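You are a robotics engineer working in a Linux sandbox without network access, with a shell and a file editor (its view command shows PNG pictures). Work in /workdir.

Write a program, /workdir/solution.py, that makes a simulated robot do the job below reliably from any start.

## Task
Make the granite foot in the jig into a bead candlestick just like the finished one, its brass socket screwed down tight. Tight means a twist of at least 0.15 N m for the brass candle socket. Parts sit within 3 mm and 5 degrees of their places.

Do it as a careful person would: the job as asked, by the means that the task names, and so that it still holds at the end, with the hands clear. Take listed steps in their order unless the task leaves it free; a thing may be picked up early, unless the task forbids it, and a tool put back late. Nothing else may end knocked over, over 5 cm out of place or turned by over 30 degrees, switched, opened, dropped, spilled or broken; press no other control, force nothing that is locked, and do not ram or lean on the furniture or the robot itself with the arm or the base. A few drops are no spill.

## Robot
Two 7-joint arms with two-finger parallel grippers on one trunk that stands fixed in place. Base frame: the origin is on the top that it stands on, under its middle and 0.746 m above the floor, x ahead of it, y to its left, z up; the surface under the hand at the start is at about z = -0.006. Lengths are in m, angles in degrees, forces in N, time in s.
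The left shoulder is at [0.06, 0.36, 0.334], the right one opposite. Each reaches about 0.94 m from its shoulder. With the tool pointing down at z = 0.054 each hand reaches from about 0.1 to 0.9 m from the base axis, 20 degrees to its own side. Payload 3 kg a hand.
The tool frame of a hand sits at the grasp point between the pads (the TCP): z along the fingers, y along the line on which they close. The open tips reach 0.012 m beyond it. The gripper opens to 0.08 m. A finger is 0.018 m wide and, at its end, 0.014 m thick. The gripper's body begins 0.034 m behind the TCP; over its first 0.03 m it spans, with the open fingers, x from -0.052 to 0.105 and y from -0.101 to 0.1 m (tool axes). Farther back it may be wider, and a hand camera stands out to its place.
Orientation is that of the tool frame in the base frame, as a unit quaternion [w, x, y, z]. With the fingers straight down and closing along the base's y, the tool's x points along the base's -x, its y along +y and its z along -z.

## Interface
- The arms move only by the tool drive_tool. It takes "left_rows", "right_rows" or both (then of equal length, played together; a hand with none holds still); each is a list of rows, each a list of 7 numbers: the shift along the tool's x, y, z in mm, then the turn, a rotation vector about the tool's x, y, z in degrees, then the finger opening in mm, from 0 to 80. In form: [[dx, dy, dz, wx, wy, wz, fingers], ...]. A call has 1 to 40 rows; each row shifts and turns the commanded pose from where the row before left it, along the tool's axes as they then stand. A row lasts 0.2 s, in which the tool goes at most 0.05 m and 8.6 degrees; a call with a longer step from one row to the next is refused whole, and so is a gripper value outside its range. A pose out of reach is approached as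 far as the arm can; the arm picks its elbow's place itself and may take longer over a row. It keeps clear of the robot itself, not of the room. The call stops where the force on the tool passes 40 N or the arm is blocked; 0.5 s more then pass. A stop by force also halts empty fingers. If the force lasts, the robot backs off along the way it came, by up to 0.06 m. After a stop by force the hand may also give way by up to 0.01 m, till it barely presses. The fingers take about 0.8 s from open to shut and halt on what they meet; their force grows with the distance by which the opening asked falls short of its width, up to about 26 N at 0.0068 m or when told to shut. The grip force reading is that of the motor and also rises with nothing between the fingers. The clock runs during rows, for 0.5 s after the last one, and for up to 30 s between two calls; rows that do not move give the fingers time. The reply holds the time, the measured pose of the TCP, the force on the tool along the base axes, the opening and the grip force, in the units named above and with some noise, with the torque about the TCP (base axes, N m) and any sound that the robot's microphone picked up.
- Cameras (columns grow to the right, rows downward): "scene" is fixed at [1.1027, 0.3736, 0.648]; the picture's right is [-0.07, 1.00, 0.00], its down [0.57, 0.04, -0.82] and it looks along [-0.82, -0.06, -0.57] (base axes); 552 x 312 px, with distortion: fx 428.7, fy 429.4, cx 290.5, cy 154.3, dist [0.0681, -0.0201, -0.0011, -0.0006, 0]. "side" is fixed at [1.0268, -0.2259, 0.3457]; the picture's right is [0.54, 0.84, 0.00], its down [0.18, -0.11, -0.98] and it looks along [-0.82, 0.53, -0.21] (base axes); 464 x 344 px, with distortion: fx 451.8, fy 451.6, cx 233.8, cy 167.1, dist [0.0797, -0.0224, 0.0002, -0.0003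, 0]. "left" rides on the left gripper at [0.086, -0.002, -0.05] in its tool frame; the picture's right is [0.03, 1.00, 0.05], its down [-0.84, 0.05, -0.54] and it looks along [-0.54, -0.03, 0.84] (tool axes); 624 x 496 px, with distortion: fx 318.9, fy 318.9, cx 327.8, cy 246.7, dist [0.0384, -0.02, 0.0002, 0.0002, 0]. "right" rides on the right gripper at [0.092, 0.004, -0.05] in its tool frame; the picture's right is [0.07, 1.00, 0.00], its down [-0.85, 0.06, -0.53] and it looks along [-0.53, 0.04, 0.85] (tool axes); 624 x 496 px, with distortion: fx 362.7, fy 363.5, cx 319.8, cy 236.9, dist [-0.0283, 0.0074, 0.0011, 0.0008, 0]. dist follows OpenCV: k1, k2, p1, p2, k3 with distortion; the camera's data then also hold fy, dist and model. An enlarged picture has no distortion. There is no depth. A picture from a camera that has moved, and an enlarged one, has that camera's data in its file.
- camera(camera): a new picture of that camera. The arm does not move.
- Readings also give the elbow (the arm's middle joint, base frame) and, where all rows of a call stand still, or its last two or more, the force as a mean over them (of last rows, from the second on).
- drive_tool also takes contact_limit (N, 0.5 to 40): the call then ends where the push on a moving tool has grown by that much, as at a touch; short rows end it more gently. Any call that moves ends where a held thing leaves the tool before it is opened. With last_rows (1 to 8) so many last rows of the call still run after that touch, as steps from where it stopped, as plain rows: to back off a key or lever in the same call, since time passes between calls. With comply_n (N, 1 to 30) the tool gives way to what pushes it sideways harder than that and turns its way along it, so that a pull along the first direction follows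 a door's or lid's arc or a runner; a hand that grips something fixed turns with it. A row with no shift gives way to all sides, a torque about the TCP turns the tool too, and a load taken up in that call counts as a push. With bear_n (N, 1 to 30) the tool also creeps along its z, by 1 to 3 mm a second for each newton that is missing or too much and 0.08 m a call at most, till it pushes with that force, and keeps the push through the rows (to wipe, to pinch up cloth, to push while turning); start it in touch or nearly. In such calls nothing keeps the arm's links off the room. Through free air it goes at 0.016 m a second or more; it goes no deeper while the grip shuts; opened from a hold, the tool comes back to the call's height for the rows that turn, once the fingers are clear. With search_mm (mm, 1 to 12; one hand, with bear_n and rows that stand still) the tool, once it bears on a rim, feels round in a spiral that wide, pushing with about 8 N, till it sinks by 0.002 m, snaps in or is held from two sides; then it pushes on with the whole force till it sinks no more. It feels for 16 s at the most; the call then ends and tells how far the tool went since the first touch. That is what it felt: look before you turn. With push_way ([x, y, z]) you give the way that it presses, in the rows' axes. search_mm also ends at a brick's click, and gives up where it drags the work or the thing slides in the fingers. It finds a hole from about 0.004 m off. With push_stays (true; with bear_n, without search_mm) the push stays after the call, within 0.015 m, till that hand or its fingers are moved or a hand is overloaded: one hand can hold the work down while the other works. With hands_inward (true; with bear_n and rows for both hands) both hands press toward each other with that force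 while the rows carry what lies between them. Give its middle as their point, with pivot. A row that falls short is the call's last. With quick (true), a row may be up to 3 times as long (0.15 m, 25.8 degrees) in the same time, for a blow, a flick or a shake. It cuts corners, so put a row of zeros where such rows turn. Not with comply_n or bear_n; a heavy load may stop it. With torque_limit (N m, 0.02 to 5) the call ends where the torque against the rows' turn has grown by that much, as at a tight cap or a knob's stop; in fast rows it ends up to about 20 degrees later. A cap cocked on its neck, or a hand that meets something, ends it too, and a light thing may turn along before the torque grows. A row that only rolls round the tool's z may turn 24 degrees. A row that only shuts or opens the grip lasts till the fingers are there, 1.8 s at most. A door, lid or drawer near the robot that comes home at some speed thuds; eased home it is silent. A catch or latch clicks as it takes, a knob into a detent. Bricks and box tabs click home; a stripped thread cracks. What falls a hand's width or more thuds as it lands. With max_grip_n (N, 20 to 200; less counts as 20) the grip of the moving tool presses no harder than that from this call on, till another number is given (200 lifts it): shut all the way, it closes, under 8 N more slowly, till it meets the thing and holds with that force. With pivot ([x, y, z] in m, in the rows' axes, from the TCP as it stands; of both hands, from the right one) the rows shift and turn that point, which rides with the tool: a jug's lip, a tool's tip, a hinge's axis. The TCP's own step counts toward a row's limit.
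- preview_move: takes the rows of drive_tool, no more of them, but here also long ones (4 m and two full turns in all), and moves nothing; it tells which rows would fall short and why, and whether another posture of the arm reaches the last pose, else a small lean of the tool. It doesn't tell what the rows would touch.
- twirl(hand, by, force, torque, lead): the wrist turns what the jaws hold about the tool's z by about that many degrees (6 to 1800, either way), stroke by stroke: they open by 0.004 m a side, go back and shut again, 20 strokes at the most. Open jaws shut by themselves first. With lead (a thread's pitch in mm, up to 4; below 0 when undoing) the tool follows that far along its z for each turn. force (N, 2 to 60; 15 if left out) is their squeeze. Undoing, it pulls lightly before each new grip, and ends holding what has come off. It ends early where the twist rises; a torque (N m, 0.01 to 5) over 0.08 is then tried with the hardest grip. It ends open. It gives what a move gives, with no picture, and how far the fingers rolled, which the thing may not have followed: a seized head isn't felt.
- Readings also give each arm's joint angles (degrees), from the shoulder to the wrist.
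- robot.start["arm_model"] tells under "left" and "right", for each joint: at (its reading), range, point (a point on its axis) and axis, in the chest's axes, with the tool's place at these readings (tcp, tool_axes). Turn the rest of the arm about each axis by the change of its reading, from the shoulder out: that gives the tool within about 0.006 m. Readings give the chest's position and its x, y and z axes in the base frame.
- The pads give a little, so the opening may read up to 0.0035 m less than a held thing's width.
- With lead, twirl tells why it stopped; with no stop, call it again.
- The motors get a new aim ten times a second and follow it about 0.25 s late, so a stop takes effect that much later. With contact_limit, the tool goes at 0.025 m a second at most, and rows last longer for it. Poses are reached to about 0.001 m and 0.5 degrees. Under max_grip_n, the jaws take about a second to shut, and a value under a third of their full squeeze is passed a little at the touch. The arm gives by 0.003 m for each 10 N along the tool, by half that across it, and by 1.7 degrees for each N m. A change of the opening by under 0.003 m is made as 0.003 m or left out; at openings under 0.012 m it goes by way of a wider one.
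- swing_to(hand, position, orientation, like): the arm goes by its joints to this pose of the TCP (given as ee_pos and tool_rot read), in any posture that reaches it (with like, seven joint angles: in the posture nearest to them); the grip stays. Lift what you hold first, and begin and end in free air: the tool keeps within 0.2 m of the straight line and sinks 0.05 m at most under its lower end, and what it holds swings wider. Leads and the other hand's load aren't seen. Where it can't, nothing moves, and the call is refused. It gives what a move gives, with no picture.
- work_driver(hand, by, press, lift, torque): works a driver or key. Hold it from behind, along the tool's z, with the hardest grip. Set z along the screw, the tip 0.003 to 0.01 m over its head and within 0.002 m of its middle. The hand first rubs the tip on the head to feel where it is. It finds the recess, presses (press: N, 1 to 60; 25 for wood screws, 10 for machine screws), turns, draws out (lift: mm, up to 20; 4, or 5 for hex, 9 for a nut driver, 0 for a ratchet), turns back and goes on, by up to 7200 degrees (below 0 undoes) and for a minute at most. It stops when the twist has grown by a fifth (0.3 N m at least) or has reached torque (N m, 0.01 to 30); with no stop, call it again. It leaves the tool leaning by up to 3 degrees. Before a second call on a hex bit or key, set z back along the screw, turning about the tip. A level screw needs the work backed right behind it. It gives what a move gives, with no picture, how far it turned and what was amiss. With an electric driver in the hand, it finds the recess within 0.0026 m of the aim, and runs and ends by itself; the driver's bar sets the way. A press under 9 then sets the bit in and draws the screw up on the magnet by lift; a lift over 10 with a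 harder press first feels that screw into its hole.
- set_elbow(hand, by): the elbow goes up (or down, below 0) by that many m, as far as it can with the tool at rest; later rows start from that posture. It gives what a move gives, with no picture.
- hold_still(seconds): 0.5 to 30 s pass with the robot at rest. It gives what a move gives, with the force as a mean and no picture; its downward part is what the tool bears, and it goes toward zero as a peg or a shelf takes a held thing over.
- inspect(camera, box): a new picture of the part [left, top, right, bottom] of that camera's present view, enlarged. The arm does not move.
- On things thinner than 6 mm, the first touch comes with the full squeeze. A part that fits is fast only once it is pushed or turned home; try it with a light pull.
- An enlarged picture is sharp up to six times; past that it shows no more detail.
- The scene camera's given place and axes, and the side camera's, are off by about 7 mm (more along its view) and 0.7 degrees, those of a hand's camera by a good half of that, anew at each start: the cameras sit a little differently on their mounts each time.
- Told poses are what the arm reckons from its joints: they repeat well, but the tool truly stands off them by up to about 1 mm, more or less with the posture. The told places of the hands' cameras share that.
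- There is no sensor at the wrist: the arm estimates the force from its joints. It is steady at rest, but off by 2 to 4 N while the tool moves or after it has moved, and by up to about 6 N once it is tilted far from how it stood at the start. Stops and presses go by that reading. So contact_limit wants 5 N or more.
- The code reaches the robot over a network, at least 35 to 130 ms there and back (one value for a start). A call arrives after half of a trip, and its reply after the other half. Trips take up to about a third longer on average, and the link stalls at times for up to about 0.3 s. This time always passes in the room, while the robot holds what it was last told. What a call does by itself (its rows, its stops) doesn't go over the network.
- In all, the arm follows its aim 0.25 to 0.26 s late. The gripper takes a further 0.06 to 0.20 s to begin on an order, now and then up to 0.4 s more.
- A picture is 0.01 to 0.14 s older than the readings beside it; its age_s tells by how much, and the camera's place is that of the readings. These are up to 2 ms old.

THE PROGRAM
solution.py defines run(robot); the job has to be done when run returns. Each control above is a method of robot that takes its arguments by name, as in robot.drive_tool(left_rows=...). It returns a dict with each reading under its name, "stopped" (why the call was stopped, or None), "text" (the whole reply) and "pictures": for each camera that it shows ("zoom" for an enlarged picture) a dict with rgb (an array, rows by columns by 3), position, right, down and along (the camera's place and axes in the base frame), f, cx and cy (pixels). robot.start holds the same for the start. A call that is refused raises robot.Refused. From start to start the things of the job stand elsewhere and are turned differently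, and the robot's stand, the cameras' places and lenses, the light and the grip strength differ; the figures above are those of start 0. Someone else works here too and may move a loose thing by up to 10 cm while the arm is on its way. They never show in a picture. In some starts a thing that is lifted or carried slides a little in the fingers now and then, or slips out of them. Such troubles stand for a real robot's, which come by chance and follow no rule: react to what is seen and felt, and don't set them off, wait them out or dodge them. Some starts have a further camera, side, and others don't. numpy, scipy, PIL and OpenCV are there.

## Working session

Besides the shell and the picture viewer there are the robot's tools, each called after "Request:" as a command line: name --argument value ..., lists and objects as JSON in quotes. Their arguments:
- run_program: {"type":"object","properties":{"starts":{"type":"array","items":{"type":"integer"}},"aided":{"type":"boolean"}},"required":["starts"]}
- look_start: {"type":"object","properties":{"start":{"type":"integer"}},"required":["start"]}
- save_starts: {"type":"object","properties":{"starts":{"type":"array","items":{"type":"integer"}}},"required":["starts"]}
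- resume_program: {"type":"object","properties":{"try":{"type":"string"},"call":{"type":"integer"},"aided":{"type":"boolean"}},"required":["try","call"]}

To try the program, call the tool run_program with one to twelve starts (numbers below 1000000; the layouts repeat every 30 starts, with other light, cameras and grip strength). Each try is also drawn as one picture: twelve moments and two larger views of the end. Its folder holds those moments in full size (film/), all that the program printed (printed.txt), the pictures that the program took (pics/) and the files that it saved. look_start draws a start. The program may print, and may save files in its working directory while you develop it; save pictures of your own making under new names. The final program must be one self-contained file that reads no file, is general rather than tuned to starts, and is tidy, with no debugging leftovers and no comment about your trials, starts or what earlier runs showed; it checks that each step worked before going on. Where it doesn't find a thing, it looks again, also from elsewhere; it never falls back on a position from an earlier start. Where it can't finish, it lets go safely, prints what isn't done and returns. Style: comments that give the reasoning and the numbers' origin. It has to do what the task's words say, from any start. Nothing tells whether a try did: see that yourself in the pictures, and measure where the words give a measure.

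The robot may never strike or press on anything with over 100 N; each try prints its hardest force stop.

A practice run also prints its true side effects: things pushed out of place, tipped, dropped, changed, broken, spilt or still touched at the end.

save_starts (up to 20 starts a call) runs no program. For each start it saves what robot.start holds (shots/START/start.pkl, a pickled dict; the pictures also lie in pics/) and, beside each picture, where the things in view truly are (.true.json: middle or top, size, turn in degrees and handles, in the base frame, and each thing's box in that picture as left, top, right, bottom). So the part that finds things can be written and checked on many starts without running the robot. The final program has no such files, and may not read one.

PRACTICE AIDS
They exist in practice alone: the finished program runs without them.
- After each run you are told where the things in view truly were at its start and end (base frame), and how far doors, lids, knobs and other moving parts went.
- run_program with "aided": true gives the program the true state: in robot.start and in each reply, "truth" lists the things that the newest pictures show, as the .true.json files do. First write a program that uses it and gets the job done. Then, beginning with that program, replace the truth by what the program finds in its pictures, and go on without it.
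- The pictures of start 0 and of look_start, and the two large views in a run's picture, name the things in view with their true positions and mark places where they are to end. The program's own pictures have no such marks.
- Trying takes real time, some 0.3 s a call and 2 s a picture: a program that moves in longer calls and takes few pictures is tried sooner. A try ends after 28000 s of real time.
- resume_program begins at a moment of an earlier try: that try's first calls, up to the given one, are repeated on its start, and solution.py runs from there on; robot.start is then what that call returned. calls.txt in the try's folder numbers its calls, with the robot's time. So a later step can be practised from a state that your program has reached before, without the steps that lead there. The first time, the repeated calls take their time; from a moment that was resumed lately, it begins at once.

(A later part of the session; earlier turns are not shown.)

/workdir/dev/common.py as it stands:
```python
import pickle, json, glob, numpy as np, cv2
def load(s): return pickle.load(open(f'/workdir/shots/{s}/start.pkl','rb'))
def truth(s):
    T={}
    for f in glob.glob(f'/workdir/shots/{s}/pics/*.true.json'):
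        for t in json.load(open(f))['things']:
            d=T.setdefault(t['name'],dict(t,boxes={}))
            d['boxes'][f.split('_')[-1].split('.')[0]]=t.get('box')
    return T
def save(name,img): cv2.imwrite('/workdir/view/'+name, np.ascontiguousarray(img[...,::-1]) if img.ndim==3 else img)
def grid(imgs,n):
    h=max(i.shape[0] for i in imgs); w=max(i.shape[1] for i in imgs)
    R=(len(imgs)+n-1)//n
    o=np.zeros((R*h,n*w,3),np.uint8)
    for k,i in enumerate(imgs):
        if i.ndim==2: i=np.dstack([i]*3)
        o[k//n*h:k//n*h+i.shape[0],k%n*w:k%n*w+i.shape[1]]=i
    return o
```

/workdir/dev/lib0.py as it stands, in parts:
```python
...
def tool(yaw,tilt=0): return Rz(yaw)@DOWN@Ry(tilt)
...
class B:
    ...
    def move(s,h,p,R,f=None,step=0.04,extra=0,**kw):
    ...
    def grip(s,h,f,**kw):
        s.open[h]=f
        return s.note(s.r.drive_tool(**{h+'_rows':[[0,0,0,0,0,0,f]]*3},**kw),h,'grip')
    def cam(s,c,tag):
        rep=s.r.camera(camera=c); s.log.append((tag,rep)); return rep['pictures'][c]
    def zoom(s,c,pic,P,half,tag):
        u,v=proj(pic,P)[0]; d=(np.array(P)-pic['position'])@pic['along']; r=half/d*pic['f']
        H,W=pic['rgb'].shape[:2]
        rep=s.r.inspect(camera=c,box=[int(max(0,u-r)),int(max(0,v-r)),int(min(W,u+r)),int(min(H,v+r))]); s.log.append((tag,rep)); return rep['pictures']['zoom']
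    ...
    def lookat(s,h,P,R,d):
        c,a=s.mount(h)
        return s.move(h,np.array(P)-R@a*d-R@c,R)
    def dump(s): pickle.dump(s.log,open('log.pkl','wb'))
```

Request:
run_program --starts '[0]' --aided true

```text
start 0: the program ran to its end; ended at 14 s after 21 calls; force stops 0; side effects: none; picture: runs/003_start0/film.png
truly, at the start (base frame, m): teal clay bead middle [0.192, 0.188, 0.008], turned 170.0 degrees; cream clay bead middle [0.317, 0.585, 0.004], turned 0.0 degrees; red clay bead middle [0.42, 0.464, 0.009], turned 79.0 degrees; yellow clay bead middle [0.409, 0.684, 0.006], turned 34.0 degrees; blue clay bead middle [0.455, 0.231, 0.006], turned 123.0 degrees; enamel drip pan middle [0.39, 0.615, 0.0], turned 54.0 degrees; brass candle socket middle [0.376, 0.386, 0.009], turned 82.0 degrees; finished candlestick middle [0.55, 0.485, 0.085], turned -102.0 degrees; granite foot middle [0.29, 0.421, 0.082], turned -91.0 degrees; sample sign middle [0.559, 0.644, 0.015], turned -76.0 degrees; letter o block middle [0.383, -0.135, 0.006], turned -86.0 degrees; green clay bead middle [0.22, 0.556, 0.009], turned -110.0 degrees; letter d block middle [0.475, -0.205, 0.006], turned -100.0 degrees; letter y block middle [0.308, -0.134, 0.006], turned -91.0 degrees; letter s block middle [0.377, -0.22, 0.007], turned -92.0 degrees; purple clay bead middle [0.253, 0.708, 0.008], turned -86.0 degrees
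truly, at the end (base frame, m): teal clay bead middle [0.192, 0.188, 0.008], turned 170.0 degrees; cream clay bead middle [0.317, 0.585, 0.004], turned 0.0 degrees; red clay bead middle [0.42, 0.464, 0.009], turned 79.0 degrees; yellow clay bead middle [0.409, 0.684, 0.006], turned 34.0 degrees; blue clay bead middle [0.455, 0.231, 0.006], turned 123.0 degrees; enamel drip pan middle [0.39, 0.615, 0.0], turned 54.0 degrees; brass candle socket middle [0.376, 0.386, 0.009], turned 82.0 degrees; granite foot middle [0.29, 0.421, 0.082], turned -91.0 degrees; finished candlestick middle [0.55, 0.485, 0.085], turned -102.0 degrees; letter o block middle [0.383, -0.135, 0.006], turned -86.0 degrees; green clay bead middle [0.22, 0.556, 0.009], turned -110.0 degrees; letter y block middle [0.308, -0.134, 0.006], turned -91.0 degrees; letter d block middle [0.475, -0.205, 0.006], turned -100.0 degrees; letter s block middle [0.377, -0.22, 0.007], turned -92.0 degrees; letter h block middle [0.261, -0.206, 0.006], turned -75.0 degrees; letter e block middle [0.19, -0.107, 0.006], turned -60.0 degrees
['Refused', 'start']
3.20 times; it has an f, cx and cy of its own {'position': array([ 1.0268, -0.2259,  0.3457]), 'right': array([0.5415, 0.8407, 0.    ]), 'down': array([ 0.1758, -0.1132, -0.9779]), 'along': array([-0.8221,  0.5295, -0.2091]), 'f': 1444.0, 'cx': -286.3, 'cy': 16.0, 'age_s': 0.094, 'rgb': (348, 464, 3)} ['stopped', 'text', '3.20 times; it has an f, cx and cy of its own', 'truth', 'pictures']
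move->[0.5  0.05 0.25] t 3.2 [0.5005, 0.0499, 0.2493] [0.001, 0.708, -0.706, 0.0] F [-0.9, 0.4, 0.8] T [0.0, -0.22, 0.14] w 0.08 0.2 None None []
t: 3.2
left_ee_pos: [0.433, 0.4615, 0.2484]
left_tool_rot: [0.0, 0.0, 1.0, 0.0]
left_wrist_force: [0.0, 0.0, 0.0]
left_ft_torque: [0.03, -0.01, -0.01]
left_width: 0.08
left_gripper_force: 0.1
left_joint angles: [-17.4, -21.3, 2.3, 154.5, 1.2, 46.8, -16.1]
left_elbow: [0.025, 0.3459, 0.658]
right_ee_pos: [0.5005, 0.0499, 0.2493]
right_tool_rot: [0.001, 0.708, -0.706, 0.0]
right_wrist_force: [-0.9, 0.4, 0.8]
right_ft_torque: [0.0, -0.22, 0.14]
right_width: 0.08
right_gripper_force: 0.2
right_joint angles: [30.5, 14.5, 13.2, 112.6, -4.1, 53.4, -44.4]
right_elbow: [0.1861, -0.2642, 0.62]
right joints allow a turn about the tool's z of: [170.0, -170.0]
chest position: [-0.0, -0.0001, 0.334]
chest axes: [[1.0, 0.0, 0.0], [0.0, 1.0, 0.0], [0.0, 0.0, 1.0]]
move->[0.564  0.3346 0.1588] t 5.5 [0.5645, 0.3349, 0.1607] [0.3, -0.641, 0.641, 0.297] F [1.4, -2.8, -2.1] T [0.43, 0.12, 0.17] w 0.08 0.0 None None []
taken
move->[0.45 0.1  0.2 ] t 8.1 [0.4495, 0.0998, 0.1988] [0.274, -0.651, 0.653, 0.272] F [1.4, -2.4, -1.0] T [0.43, 0.21, 0.12] w 0.08 0.0 None None []
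move->[0.305  0.2484 0.1754] t 9.8 [0.3055, 0.2482, 0.1747] [0.27, -0.653, 0.654, 0.27] F [1.8, -2.5, -2.7] T [0.42, 0.15, 0.12] w 0.08 0.0 None None []
move->[0.45 0.   0.25] t 12.4 [0.4503, 0.0005, 0.2513] [-0.27, 0.654, -0.653, -0.27] F [1.8, -0.5, -3.7] T [0.43, 0.25, 0.14] w 0.08 0.0 None None []
move->[0.3728 0.3959 0.2248] t 13.6 [0.373, 0.3963, 0.2254] [-0.173, 0.0, 0.985, 0.003] F [1.2, 0.0, -0.3] T [-0.09, 0.19, -0.05] w 0.08 0.0 None None []
```

```bash
cd /workdir && ls -R runs/003_start0 | head -70; cat runs/003_start0/calls.txt | cut -c1-200 | head; cat > dev/showlog.py <<'E'
import sys; from common import *
L=pickle.load(open(glob.glob(f'/workdir/runs/{sys.argv[1]}*/log.pkl')[0],'rb'))
sel=eval(sys.argv[2]) if len(sys.argv)>2 else range(len(L))
n=int(sys.argv[3]) if len(sys.argv)>3 else 3
sc=float(sys.argv[4]) if len(sys.argv)>4 else 1
I=[]
for i in sel:
    if i>=len(L): break
    tag,r=L[i]; p=list(r['pictures'].values())[0]; im=cv2.resize(p['rgb'],None,fx=sc,fy=sc,interpolation=cv2.INTER_AREA)
    cv2.putText(im,f'{i} {tag}',(4,14),0,0.5,(255,255,0),1); I.append(im)
save('log.png',grid(I,n))
E
cd dev; python3 showlog.py 003 "[2,3,4,5,6,7,8,9,11]"
```

```text
runs/003_start0:
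calls.txt
film
film.png
log.pkl
pics
printed.txt
solution.py

runs/003_start0/film:
00_0s.png
01_0s.png
02_6s.png
03_6s.png
04_6s.png
05_6s.png
06_12s.png
07_12s.png
08_12s.png
09_12s.png
10_14s.png
11_14s.png

runs/003_start0/pics:
000_left.json
000_left.png
000_right.json
000_right.png
000_scene.json
000_scene.png
000_side.json
000_side.png
001_zoom.json
001_zoom.png
002_zoom.json
002_zoom.png
006_right.json
006_right.png
007_zoom.json
007_zoom.png
008_zoom.json
008_zoom.png
009_zoom.json
009_zoom.png
012_right.json
012_right.png
013_zoom.json
013_zoom.png
014_zoom.json
014_zoom.png
015_zoom.json
015_zoom.png
019_left.json
019_left.png
020_zoom.json
020_zoom.png
021_zoom.json
021_zoom.png
022_zoom.json
022_zoom.png
023_zoom.json
023_zoom.png
1 0.1 s inspect
2 0.2 s inspect
3 3.2 s drive_tool
4 5.5 s drive_tool
5 5.6 s camera
6 5.7 s inspect
7 5.8 s inspect
8 5.9 s inspect
9 8.1 s drive_tool
10 9.8 s drive_tool
```

View /workdir/view/log.png

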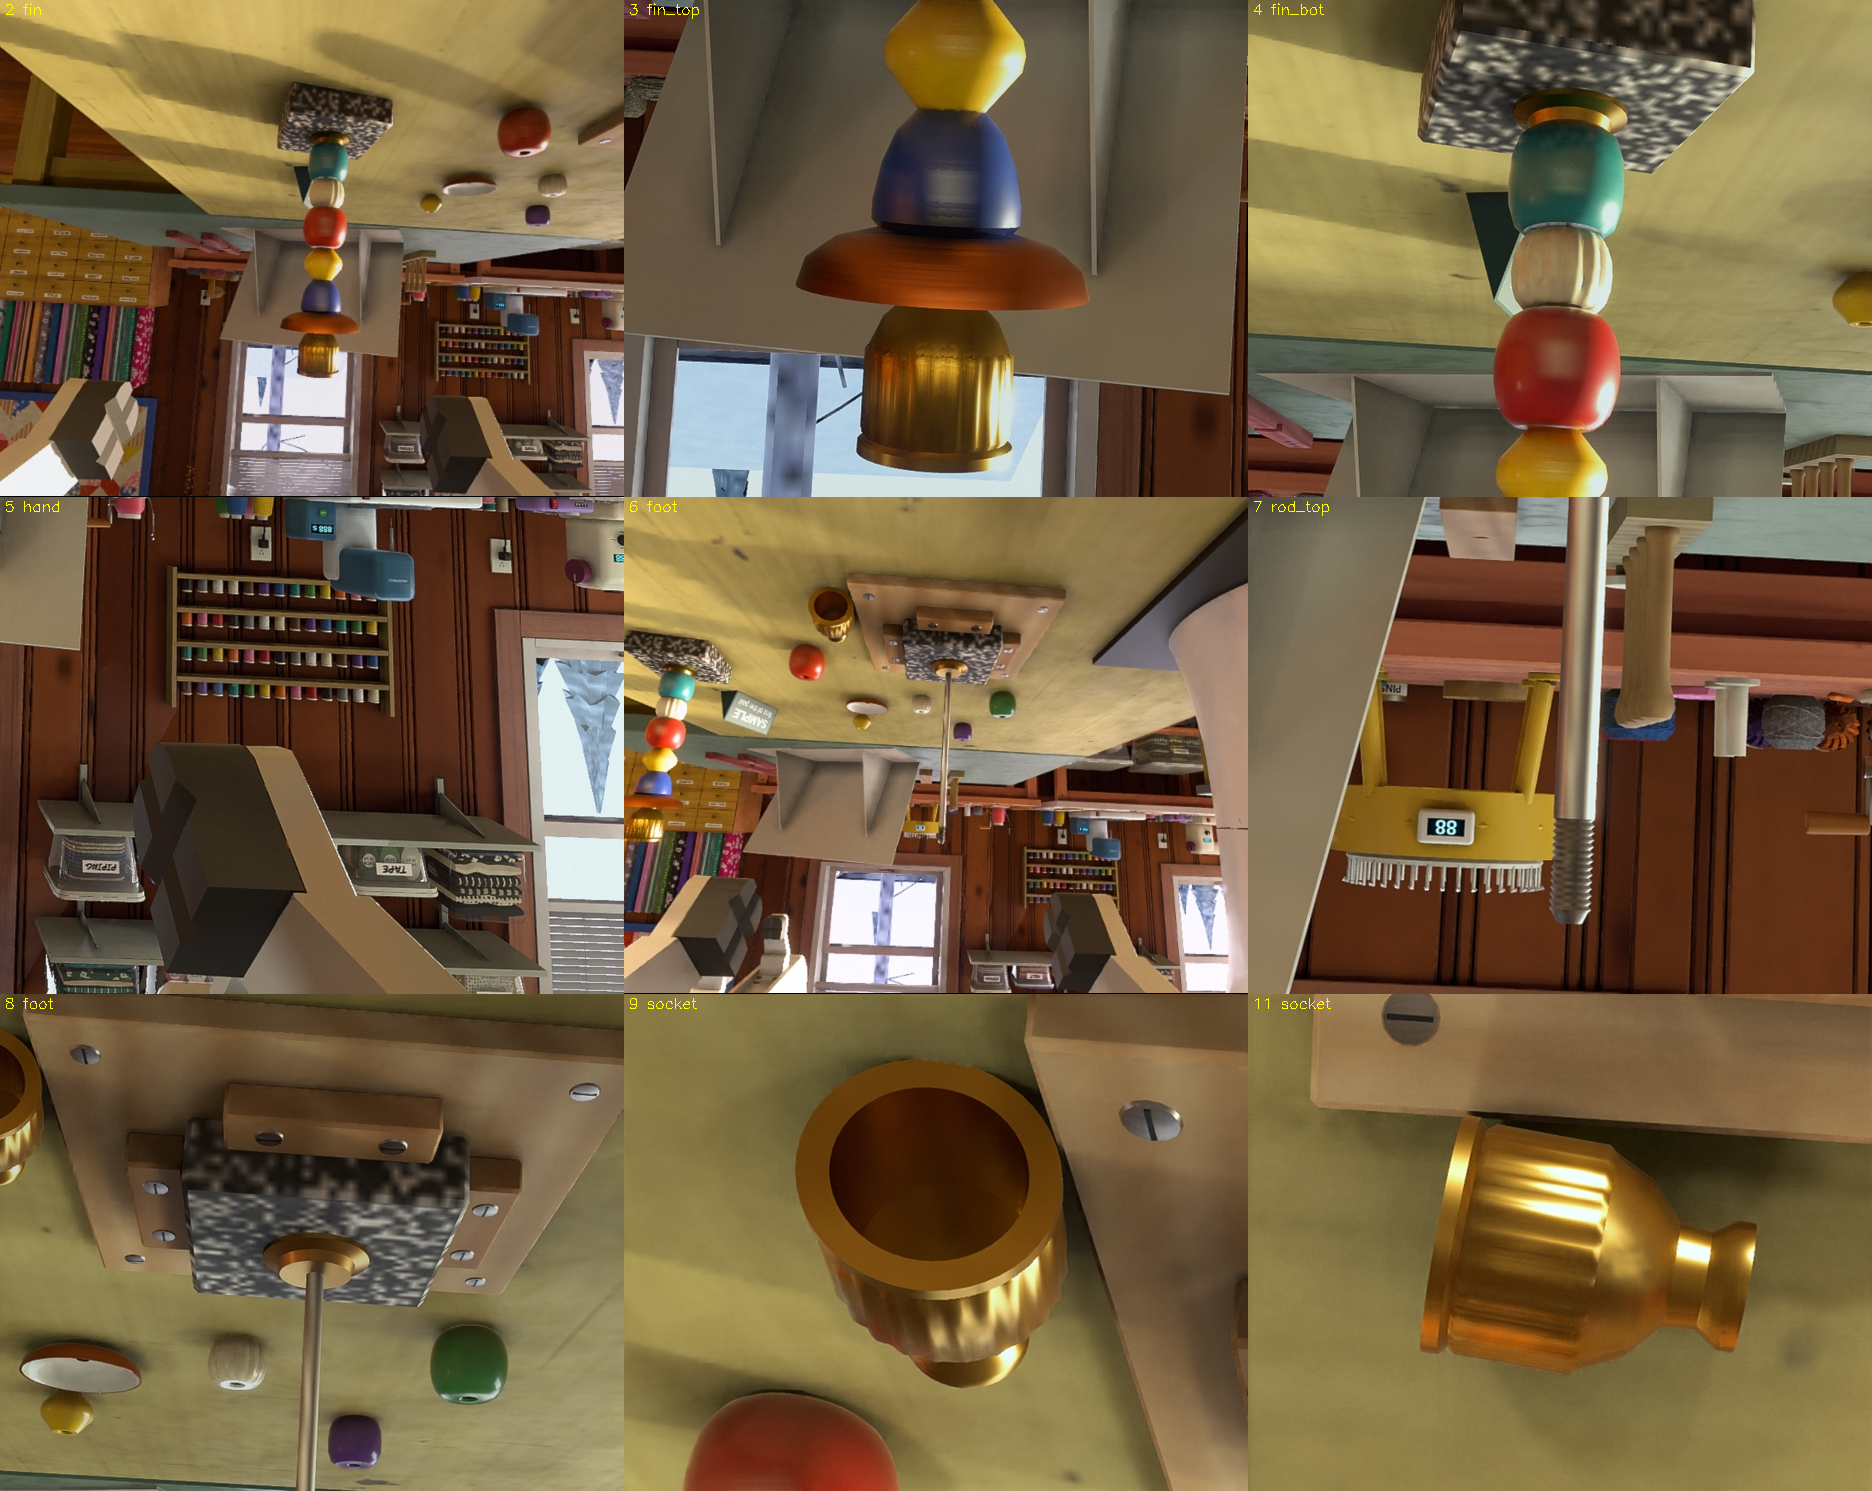

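```bash
cd /workdir/dev; python3 showlog.py 003 "[10,12,13,14]" 2 0.9
```

```text
(no output)
```

View /workdir/view/log.png

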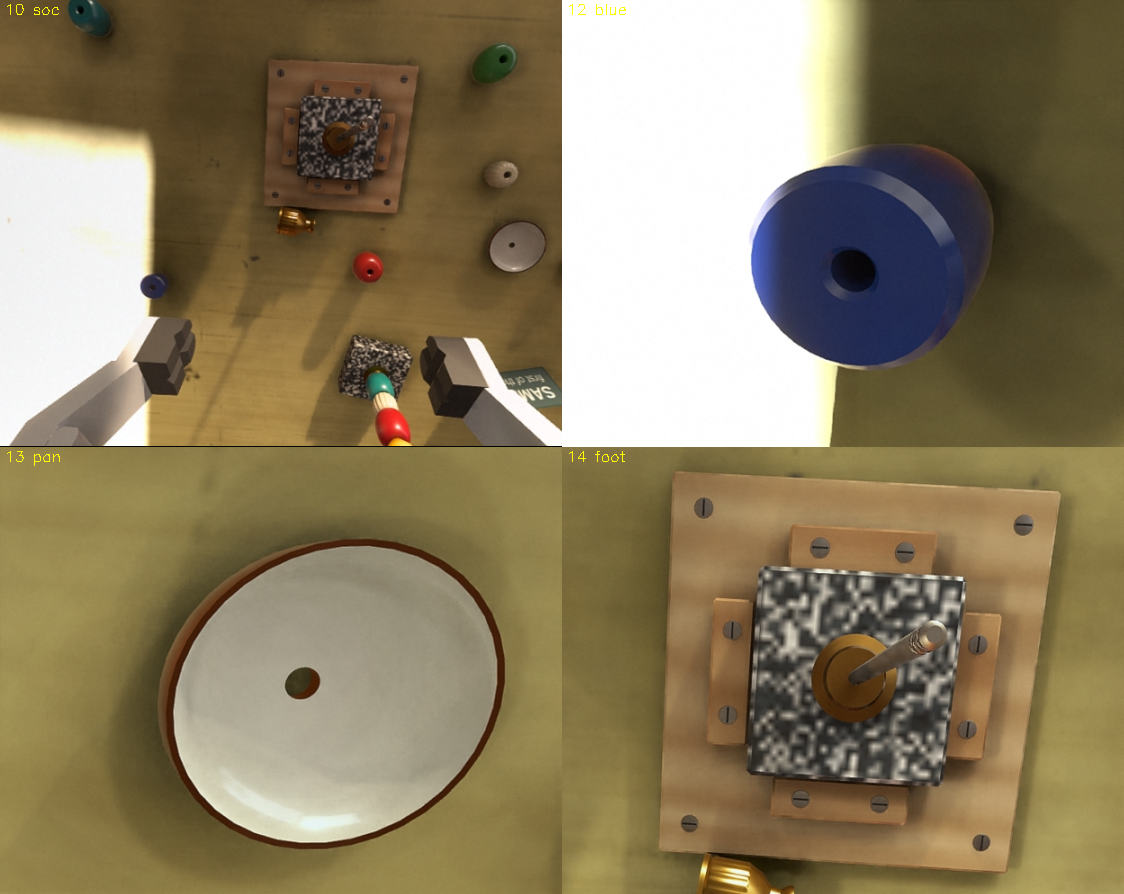

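View /workdir/runs/003_start0/film.png

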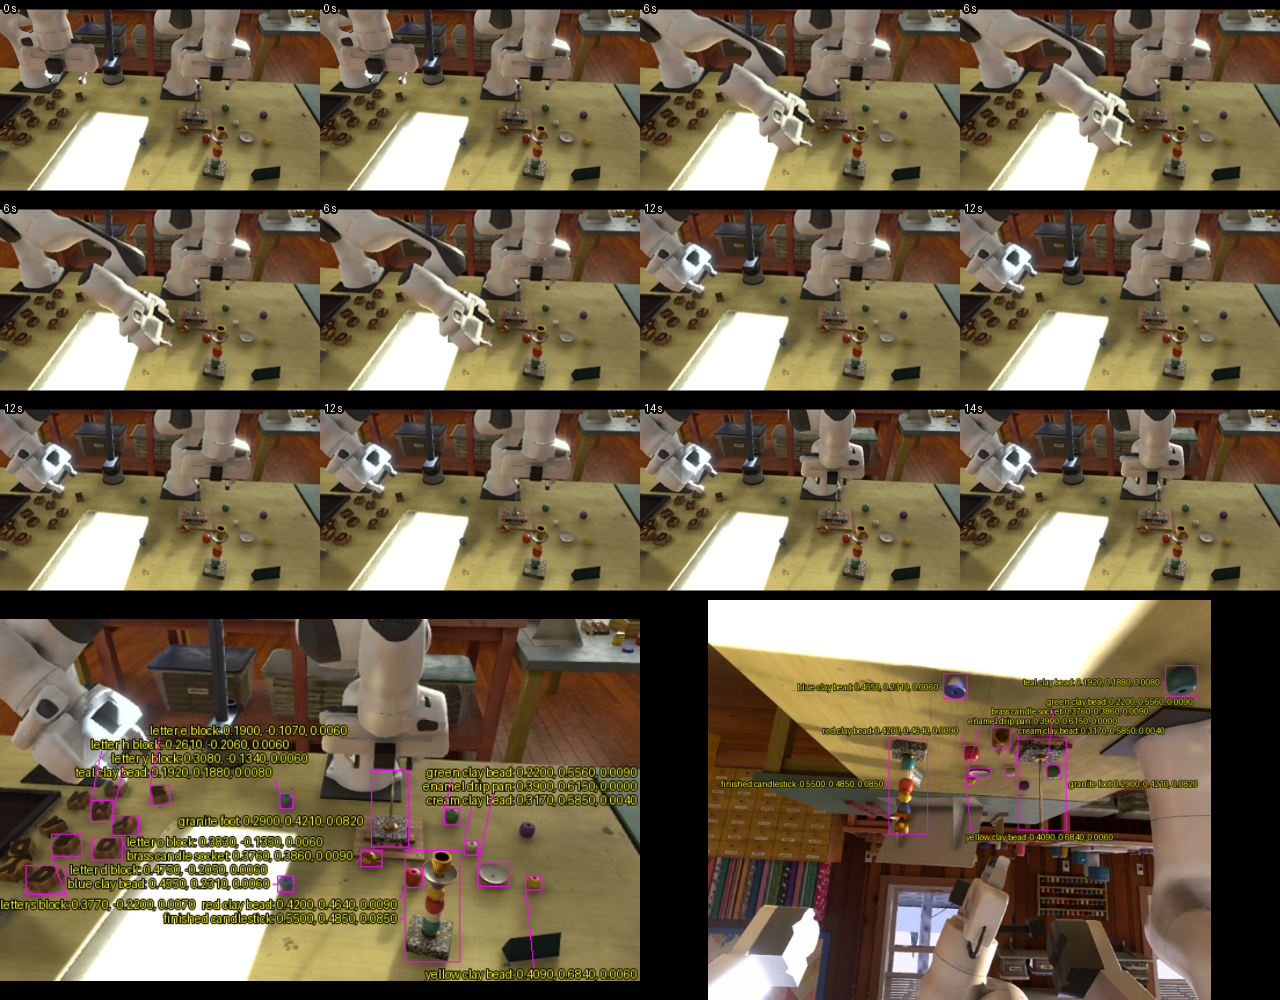

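```bash
cd /workdir
cat dev/lib0.py > solution.py; cat >> solution.py <<'E'
def run(robot):
    b=B(robot)
    T={t['name'].split()[0]:t for t in robot.start['truth']}
    C={k:np.array(t['centre']) for k,t in T.items()}
    def tr(names):
        for t in b.log[-1][1]['truth']:
            if t['name'].split()[0] in names: print('   truth',t['name'],t['centre'],t['yaw'],t['tilt'],t['foot_top_z'])
    try:
        b.move('right',[0.5,-0.1,0.3],tool(90,-57))
        b.move('left',[0.5,0.25,0.25],tool(0,0),f=30,extra=3)
        P=np.array([0.47,0.25,0.32])
        b.lookat('right',P,tool(90,-58),0.45)
        p=b.cam('right','hand'); b.zoom('right',p,P,0.1,'hand_side'); b.log[-1][1]['pose']=b.last
        b.move('left',[0.47,0.25,0.25],tool(90,0),f=80,extra=3)
        p=b.cam('right','hand'); b.zoom('right',p,P,0.1,'hand_front'); b.log[-1][1]['pose']=b.last
        b.zoom('right',p,[0.47,0.25,0.27],0.045,'hand_front'); b.log[-1][1]['pose']=b.last
        print(robot.preview_move(left_rows=[[0,0,0,0,0,90,80],[300,0,200,0,0,0,80],[0,0,0,0,0,300,80]]))
        b.move('left',[0.42,0.3,0.25],tool(0,0),f=50)
        rod=np.array([0.290,0.421,0.161])
        b.lookat('right',rod-[0,0,0.04],tool(90,-45),0.35)
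        n='red'
        b.move('left',C[n]+[0,0,0.24],tool(0,0))
        b.move('left',C[n]+[0,0,0.24],tool(60,0))
        b.move('left',C[n]+[0,0,0.03],tool(60,0))
        b.move('left',C[n]+[0,0,0.001],tool(60,0))
        b.cam('left','pre')
        print(b.grip('left',0,max_grip_n=20)['text'])
        b.move('left',C[n]+[0,0,0.2],tool(60,0))
        b.move('left',rod+[0,0,0.04],tool(60,0))
        b.move('left',rod+[0,0,0.02],tool(60,0))
        b.move('left',rod+[0,0,0.02],tool(60,0))
        p=b.cam('left','held');b.zoom('left',p,rod+[0,0,0.01],0.03,'held'); tr([n,'granite'])
        p=b.cam('right','held');b.zoom('right',p,rod+[0,0,0.01],0.04,'held')
        print(b.move('left',rod+[0,0,-0.025],tool(60,0),step=0.004,contact_limit=8,extra=2)['text'])
        p=b.cam('left','down'); tr([n,'granite'])
        r=b.grip('left',45); print(r['text'],list(r))
        b.move('left',rod+[0,0,0.04],tool(60,0))
        p=b.cam('left','after'); tr([n,'granite'])
    finally:
        b.dump()
E
```

```text
(no output)
```

Request:
run_program --starts '[0]' --aided true

```text
start 0: the program ran to its end; ended at 36 s after 31 calls; force stops 0; side effects: none; picture: runs/004_start0/film.png
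truly, at the start (base frame, m): teal clay bead middle [0.192, 0.188, 0.008], turned 170.0 degrees; cream clay bead middle [0.317, 0.585, 0.004], turned 0.0 degrees; red clay bead middle [0.42, 0.464, 0.009], turned 79.0 degrees; yellow clay bead middle [0.409, 0.684, 0.006], turned 34.0 degrees; blue clay bead middle [0.455, 0.231, 0.006], turned 123.0 degrees; enamel drip pan middle [0.39, 0.615, 0.0], turned 54.0 degrees; brass candle socket middle [0.376, 0.386, 0.009], turned 82.0 degrees; finished candlestick middle [0.55, 0.485, 0.085], turned -102.0 degrees; granite foot middle [0.29, 0.421, 0.082], turned -91.0 degrees; sample sign middle [0.559, 0.644, 0.015], turned -76.0 degrees; letter o block middle [0.383, -0.135, 0.006], turned -86.0 degrees; green clay bead middle [0.22, 0.556, 0.009], turned -110.0 degrees; letter d block middle [0.475, -0.205, 0.006], turned -100.0 degrees; letter y block middle [0.308, -0.134, 0.006], turned -91.0 degrees; letter s block middle [0.377, -0.22, 0.007], turned -92.0 degrees; purple clay bead middle [0.253, 0.708, 0.008], turned -86.0 degrees
truly, at the end (base frame, m): teal clay bead middle [0.192, 0.188, 0.008], turned 170.0 degrees; cream clay bead middle [0.317, 0.585, 0.004], turned 0.0 degrees; red clay bead middle [0.418, 0.661, 0.01], turned 139.0 degrees; yellow clay bead middle [0.407, 0.688, 0.006], turned 37.0 degrees; blue clay bead middle [0.455, 0.231, 0.006], turned 123.0 degrees; enamel drip pan middle [0.39, 0.615, 0.0], turned 54.0 degrees; brass candle socket middle [0.376, 0.386, 0.009], turned 82.0 degrees; granite foot middle [0.29, 0.421, 0.082], turned -91.0 degrees; green clay bead middle [0.22, 0.556, 0.009], turned -110.0 degrees; finished candlestick middle [0.55, 0.485, 0.085], turned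 -102.0 degrees; purple clay bead middle [0.253, 0.708, 0.008], turned -86.0 degrees; sample sign middle [0.559, 0.644, 0.015], turned -76.0 degrees; letter e block middle [0.19, -0.107, 0.006], turned -60.0 degrees; letter y block middle [0.308, -0.134, 0.006], turned -91.0 degrees; letter o block middle [0.383, -0.135, 0.006], turned -86.0 degrees; letter h block middle [0.261, -0.206, 0.006], turned -75.0 degrees
0.0942, 0.509]
left hand out of reach, approached as far as the arm can: row 2 (row 2: the arm would meet the other arm; short by 0.004 m and 0.0 degrees)
right_ee_pos: [0.3084, 0.1802, 0.231]
right_tool_rot: [-0.273, 0.655, -0.651, -0.271]
right_wrist_force: [2.1, -2.5, -2.4]
right_ft_torque: [0.45, 0.27, 0.15]
right_width: 0.08
right_gripper_force: 0.1
right_joint angles: [57.4, 9.4, 11.3, 129.2, 95.0, 13.8, -112.4]
right_elbow: [0.1171, -0.2408, 0.6331]
left joints allow a turn about the tool's z of: [210.0, 0.0]
chest position: [-0.0, -0.0001, 0.334]
chest axes: [[1.0, 0.0, 0.0], [0.0, 1.0, 0.0], [0.0, 0.0, 1.0]]
   truth red clay bead [0.313, 0.428, 0.2] 80.0 1 [0.185, 0.215]
   truth granite foot [0.29, 0.421, 0.082] -91.0 0 [0.003, 0.161]
grip t 34.6 [0.3131, 0.4277, 0.2012] [0.001, -0.502, 0.865, 0.0] F [0.0, -1.8, -0.2] T [0.12, 0.0, 0.05] w 0.0449 0.1 None None []
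t: 34.6
left_ee_pos: [0.3131, 0.4277, 0.2012]
left_tool_rot: [0.001, -0.502, 0.865, 0.0]
left_wrist_force: [0.0, -1.8, -0.2]
left_mean force: [0.0, -1.82, -0.3]
left_ft_torque: [0.12, 0.0, 0.05]
left_width: 0.0449
left_gripper_force: 0.1
left_joint angles: [-59.8, -64.6, 58.2, 173.7, 55.8, 67.9, 6.3]
left_elbow: [-0.014, 0.0942, 0.509]
right_ee_pos: [0.3083, 0.1803, 0.231]
right_tool_rot: [-0.273, 0.655, -0.651, -0.271]
right_wrist_force: [2.1, -2.5, -2.4]
right_mean force: [2.13, -2.47, -2.39]
right_ft_torque: [0.45, 0.27, 0.15]
right_width: 0.08
right_gripper_force: 0.0
right_joint angles: [57.4, 9.4, 11.3, 129.2, 95.0, 13.8, -112.4]
right_elbow: [0.1171, -0.2408, 0.6331]
left joints allow a turn about the tool's z of: [210.0, 0.0]
chest position: [-0.0, -0.0001, 0.334]
chest axes: [[1.0, 0.0, 0.0], [0.0, 1.0, 0.0], [0.0, 0.0, 1.0]]
heard: thud ['stopped', 'text', 't', 'left_ee_pos', 'left_tool_rot', 'left_wrist_force', 'left_mean force', 'left_ft_torque', 'left_width', 'left_gripper_force', 'left_joint angles', 'left_elbow', 'right_ee_pos', 'right_tool_rot', 'right_wrist_force', 'right_mean force', 'right_ft_torque', 'right_width', 'right_gripper_force', 'right_joint angles', 'right_elbow', "left joints allow a turn about the tool's z of", 'chest position', 'chest axes', 'heard', 'truth', 'pictures']
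move->[0.29  0.421 0.201] t 35.4 [0.3131, 0.4277, 0.2012] [0.001, -0.502, 0.865, 0.0] F [0.1, -1.8, -0.1] T [0.11, 0.02, 0.03] w 0.0449 0.1 None None []
   truth red clay bead [0.418, 0.661, 0.01] 139.0 82 [-0.014, 0.035]
   truth granite foot [0.29, 0.421, 0.082] -91.0 0 [0.003, 0.161]
```

```bash
cd /workdir; grep -v "^left_\|^right_\|^chest" runs/004_start0/printed.txt | cut -c1-900; cd dev; python3 showlog.py 004 "[1,3,4,7,8,9]" 3 0.9
```

```text
move->[ 0.5 -0.1  0.3] t 3.3 [0.4997, -0.1001, 0.3007] [-0.337, 0.622, -0.621, -0.338] F [1.3, -1.6, -1.9] T [0.38, 0.12, 0.22] w 0.08 0.0 None None []
move->[0.5  0.25 0.25] t 5.7 [0.4998, 0.2495, 0.2503] [0.0, -0.001, 1.0, 0.0] F [-0.7, -0.3, -1.5] T [-0.14, 0.12, -0.03] w 0.0301 0.1 None None []
move->[ 0.4912 -0.1091  0.3724] t 6.7 [0.491, -0.109, 0.3716] [0.342, -0.617, 0.621, 0.342] F [4.0, -1.4, -3.3] T [0.39, 0.37, 0.34] w 0.08 0.0 None None []
move->[0.47 0.25 0.25] t 10.5 [0.4701, 0.2502, 0.2503] [0.001, -0.706, 0.708, -0.001] F [0.6, -0.2, 0.0] T [-0.1, 0.05, 0.01] w 0.0798 0.0 None None []
{'stopped': None, 'text': 'left hand would fall short: row 2, 3 (row 2: joint 4 at its end (1 is at the shoulder); short by 0.148 m and 0.0 degrees; no clear posture reaches the last pose from here)', 'left hand would fall short': 'row 2, 3 (row 2: joint 4 at its end (1 is at the shoulder); short by 0.148 m and 0.0 degrees; no clear posture reaches the last pose from here)', 'truth': [{'name': 'teal clay bead', 'centre': [0.192, 0.188, 0.008], 'size': [0.03, 0.03, 0.026], 'yaw': 170.0, 'tilt': 0, 'foot_top_z': [-0.006, 0.021]}, {'name': 'cream clay bead', 'centre': [0.317, 0.585, 0.004], 'size': [0.026, 0.026, 0.02], 'yaw': 0.0, 'tilt': 0, 'foot_top_z': [-0.006, 0.015]}, {'name': 'red clay bead', 'centre': [0.42, 0.464, 0.009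], 'size': [0.032, 0.032, 0.029], 'yaw': 79.0, 'tilt': 0, 'foot_top_z': [-0.006, 0.024]}, {'name': 'yellow clay bead', 'centre': [0.409, 0.684, 0.006], 'size': [0.02
move->[0.42 0.3  0.25] t 13.9 [0.4199, 0.3005, 0.2503] [0.001, 0.001, 1.0, -0.002] F [-0.3, -2.5, -2.0] T [0.19, 0.01, 0.01] w 0.0498 0.1 None None []
move->[0.3076 0.1802 0.2302] t 17.2 [0.3073, 0.1802, 0.2309] [-0.273, 0.655, -0.651, -0.271] F [2.9, -1.1, -2.1] T [0.3, 0.29, 0.19] w 0.08 0.1 None None []
move->[0.42  0.464 0.249] t 19.0 [0.4196, 0.4641, 0.2496] [0.0, 0.0, 1.0, 0.001] F [0.4, -1.8, -3.1] T [-0.08, 0.05, 0.12] w 0.0498 0.0 None None []
move->[0.42  0.464 0.249] t 21.2 [0.4196, 0.4644, 0.2492] [0.0, -0.501, 0.866, 0.002] F [1.0, -1.2, -0.2] T [0.0, 0.17, -0.12] w 0.0498 0.0 None None []
move->[0.42  0.464 0.039] t 23.0 [0.4194, 0.4636, 0.0381] [-0.001, -0.499, 0.866, 0.002] F [0.7, -0.2, -0.5] T [-0.17, -0.01, 0.02] w 0.0498 0.2 None None []
move->[0.42  0.464 0.01 ] t 23.8 [0.4202, 0.4638, 0.011] [-0.002, -0.499, 0.867, -0.002] F [-0.4, -1.5, -1.3] T [0.07, -0.1, 0.12] w 0.0498 0.1 None None []
grip t 25.9 [0.4202, 0.4635, 0.0103] [-0.002, -0.499, 0.867, -0.002] F [-0.3, -1.3, -1.3] T [0.05, -0.05, 0.05] w 0.0307 17.8 None None []
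t: 25.9
left joints allow a turn about the tool's z of: [310.0, -120.0]
move->[0.42  0.464 0.209] t 27.7 [0.4198, 0.4633, 0.2091] [0.001, -0.499, 0.866, 0.0] F [0.9, -0.4, -2.0] T [-0.12, 0.04, 0.1] w 0.0307 17.8 None None []
move->[0.29  0.421 0.201] t 29.7 [0.3129, 0.4286, 0.2021] [0.001, -0.502, 0.865, 0.0] F [-0.5, -0.7, -1.1] T [-0.03, -0.01, 0.09] w 0.0307 17.5 None None []
move->[0.29  0.421 0.181] t 30.5 [0.3129, 0.4286, 0.202] [0.001, -0.502, 0.865, 0.0] F [-0.4, -0.7, -1.1] T [-0.03, -0.02, 0.11] w 0.0307 18.1 None None []
move->[0.29  0.421 0.181] t 31.3 [0.3129, 0.4286, 0.202] [0.001, -0.502, 0.865, 0.0] F [-0.5, -0.7, -1.1] T [-0.01, 0.01, 0.1] w 0.0307 17.8 None None []
   truth red clay bead [0.313, 0.429, 0.201] 80.0 1 [0.186, 0.216]
   truth granite foot [0.29, 0.421, 0.082] -91.0 0 [0.003, 0.161]
move->[0.29  0.421 0.136] t 32.7 [0.3131, 0.4277, 0.2013] [0.001, -0.502, 0.865, 0.0] F [0.0, -1.8, -0.6] T [0.1, -0.01, 0.02] w 0.0307 18.0 None None []
t: 32.7
left hand out of reach, approached as far as the arm can: row 2 (row 2: the arm would meet the other arm; short by 0.004 m and 0.0 degrees)
left joints allow a turn about the tool's z of: [210.0, 0.0]
   truth red clay bead [0.313, 0.428, 0.2] 80.0 1 [0.185, 0.215]
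   truth granite foot [0.29, 0.421, 0.082] -91.0 0 [0.003, 0.161]
grip t 34.6 [0.3131, 0.4277, 0.2012] [0.001, -0.502, 0.865, 0.0] F [0.0, -1.8, -0.2] T [0.12, 0.0, 0.05] w 0.0449 0.1 None None []
t: 34.6
left joints allow a turn about the tool's z of: [210.0, 0.0]
heard: thud ['stopped', 'text', 't', 'left_ee_pos', 'left_tool_rot', 'left_wrist_force', 'left_mean force', 'left_ft_torque', 'left_width', 'left_gripper_force', 'left_joint angles', 'left_elbow', 'right_ee_pos', 'right_tool_rot', 'right_wrist_force', 'right_mean force', 'right_ft_torque', 'right_width', 'right_gripper_force', 'right_joint angles', 'right_elbow', "left joints allow a turn about the tool's z of", 'chest position', 'chest axes', 'heard', 'truth', 'pictures']
move->[0.29  0.421 0.201] t 35.4 [0.3131, 0.4277, 0.2012] [0.001, -0.502, 0.865, 0.0] F [0.1, -1.8, -0.1] T [0.11, 0.02, 0.03] w 0.0449 0.1 None None []
   truth red clay bead [0.418, 0.661, 0.01] 139.0 82 [-0.014, 0.035]
   truth granite foot [0.29, 0.421, 0.082] -91.0 0 [0.003, 0.161]
```

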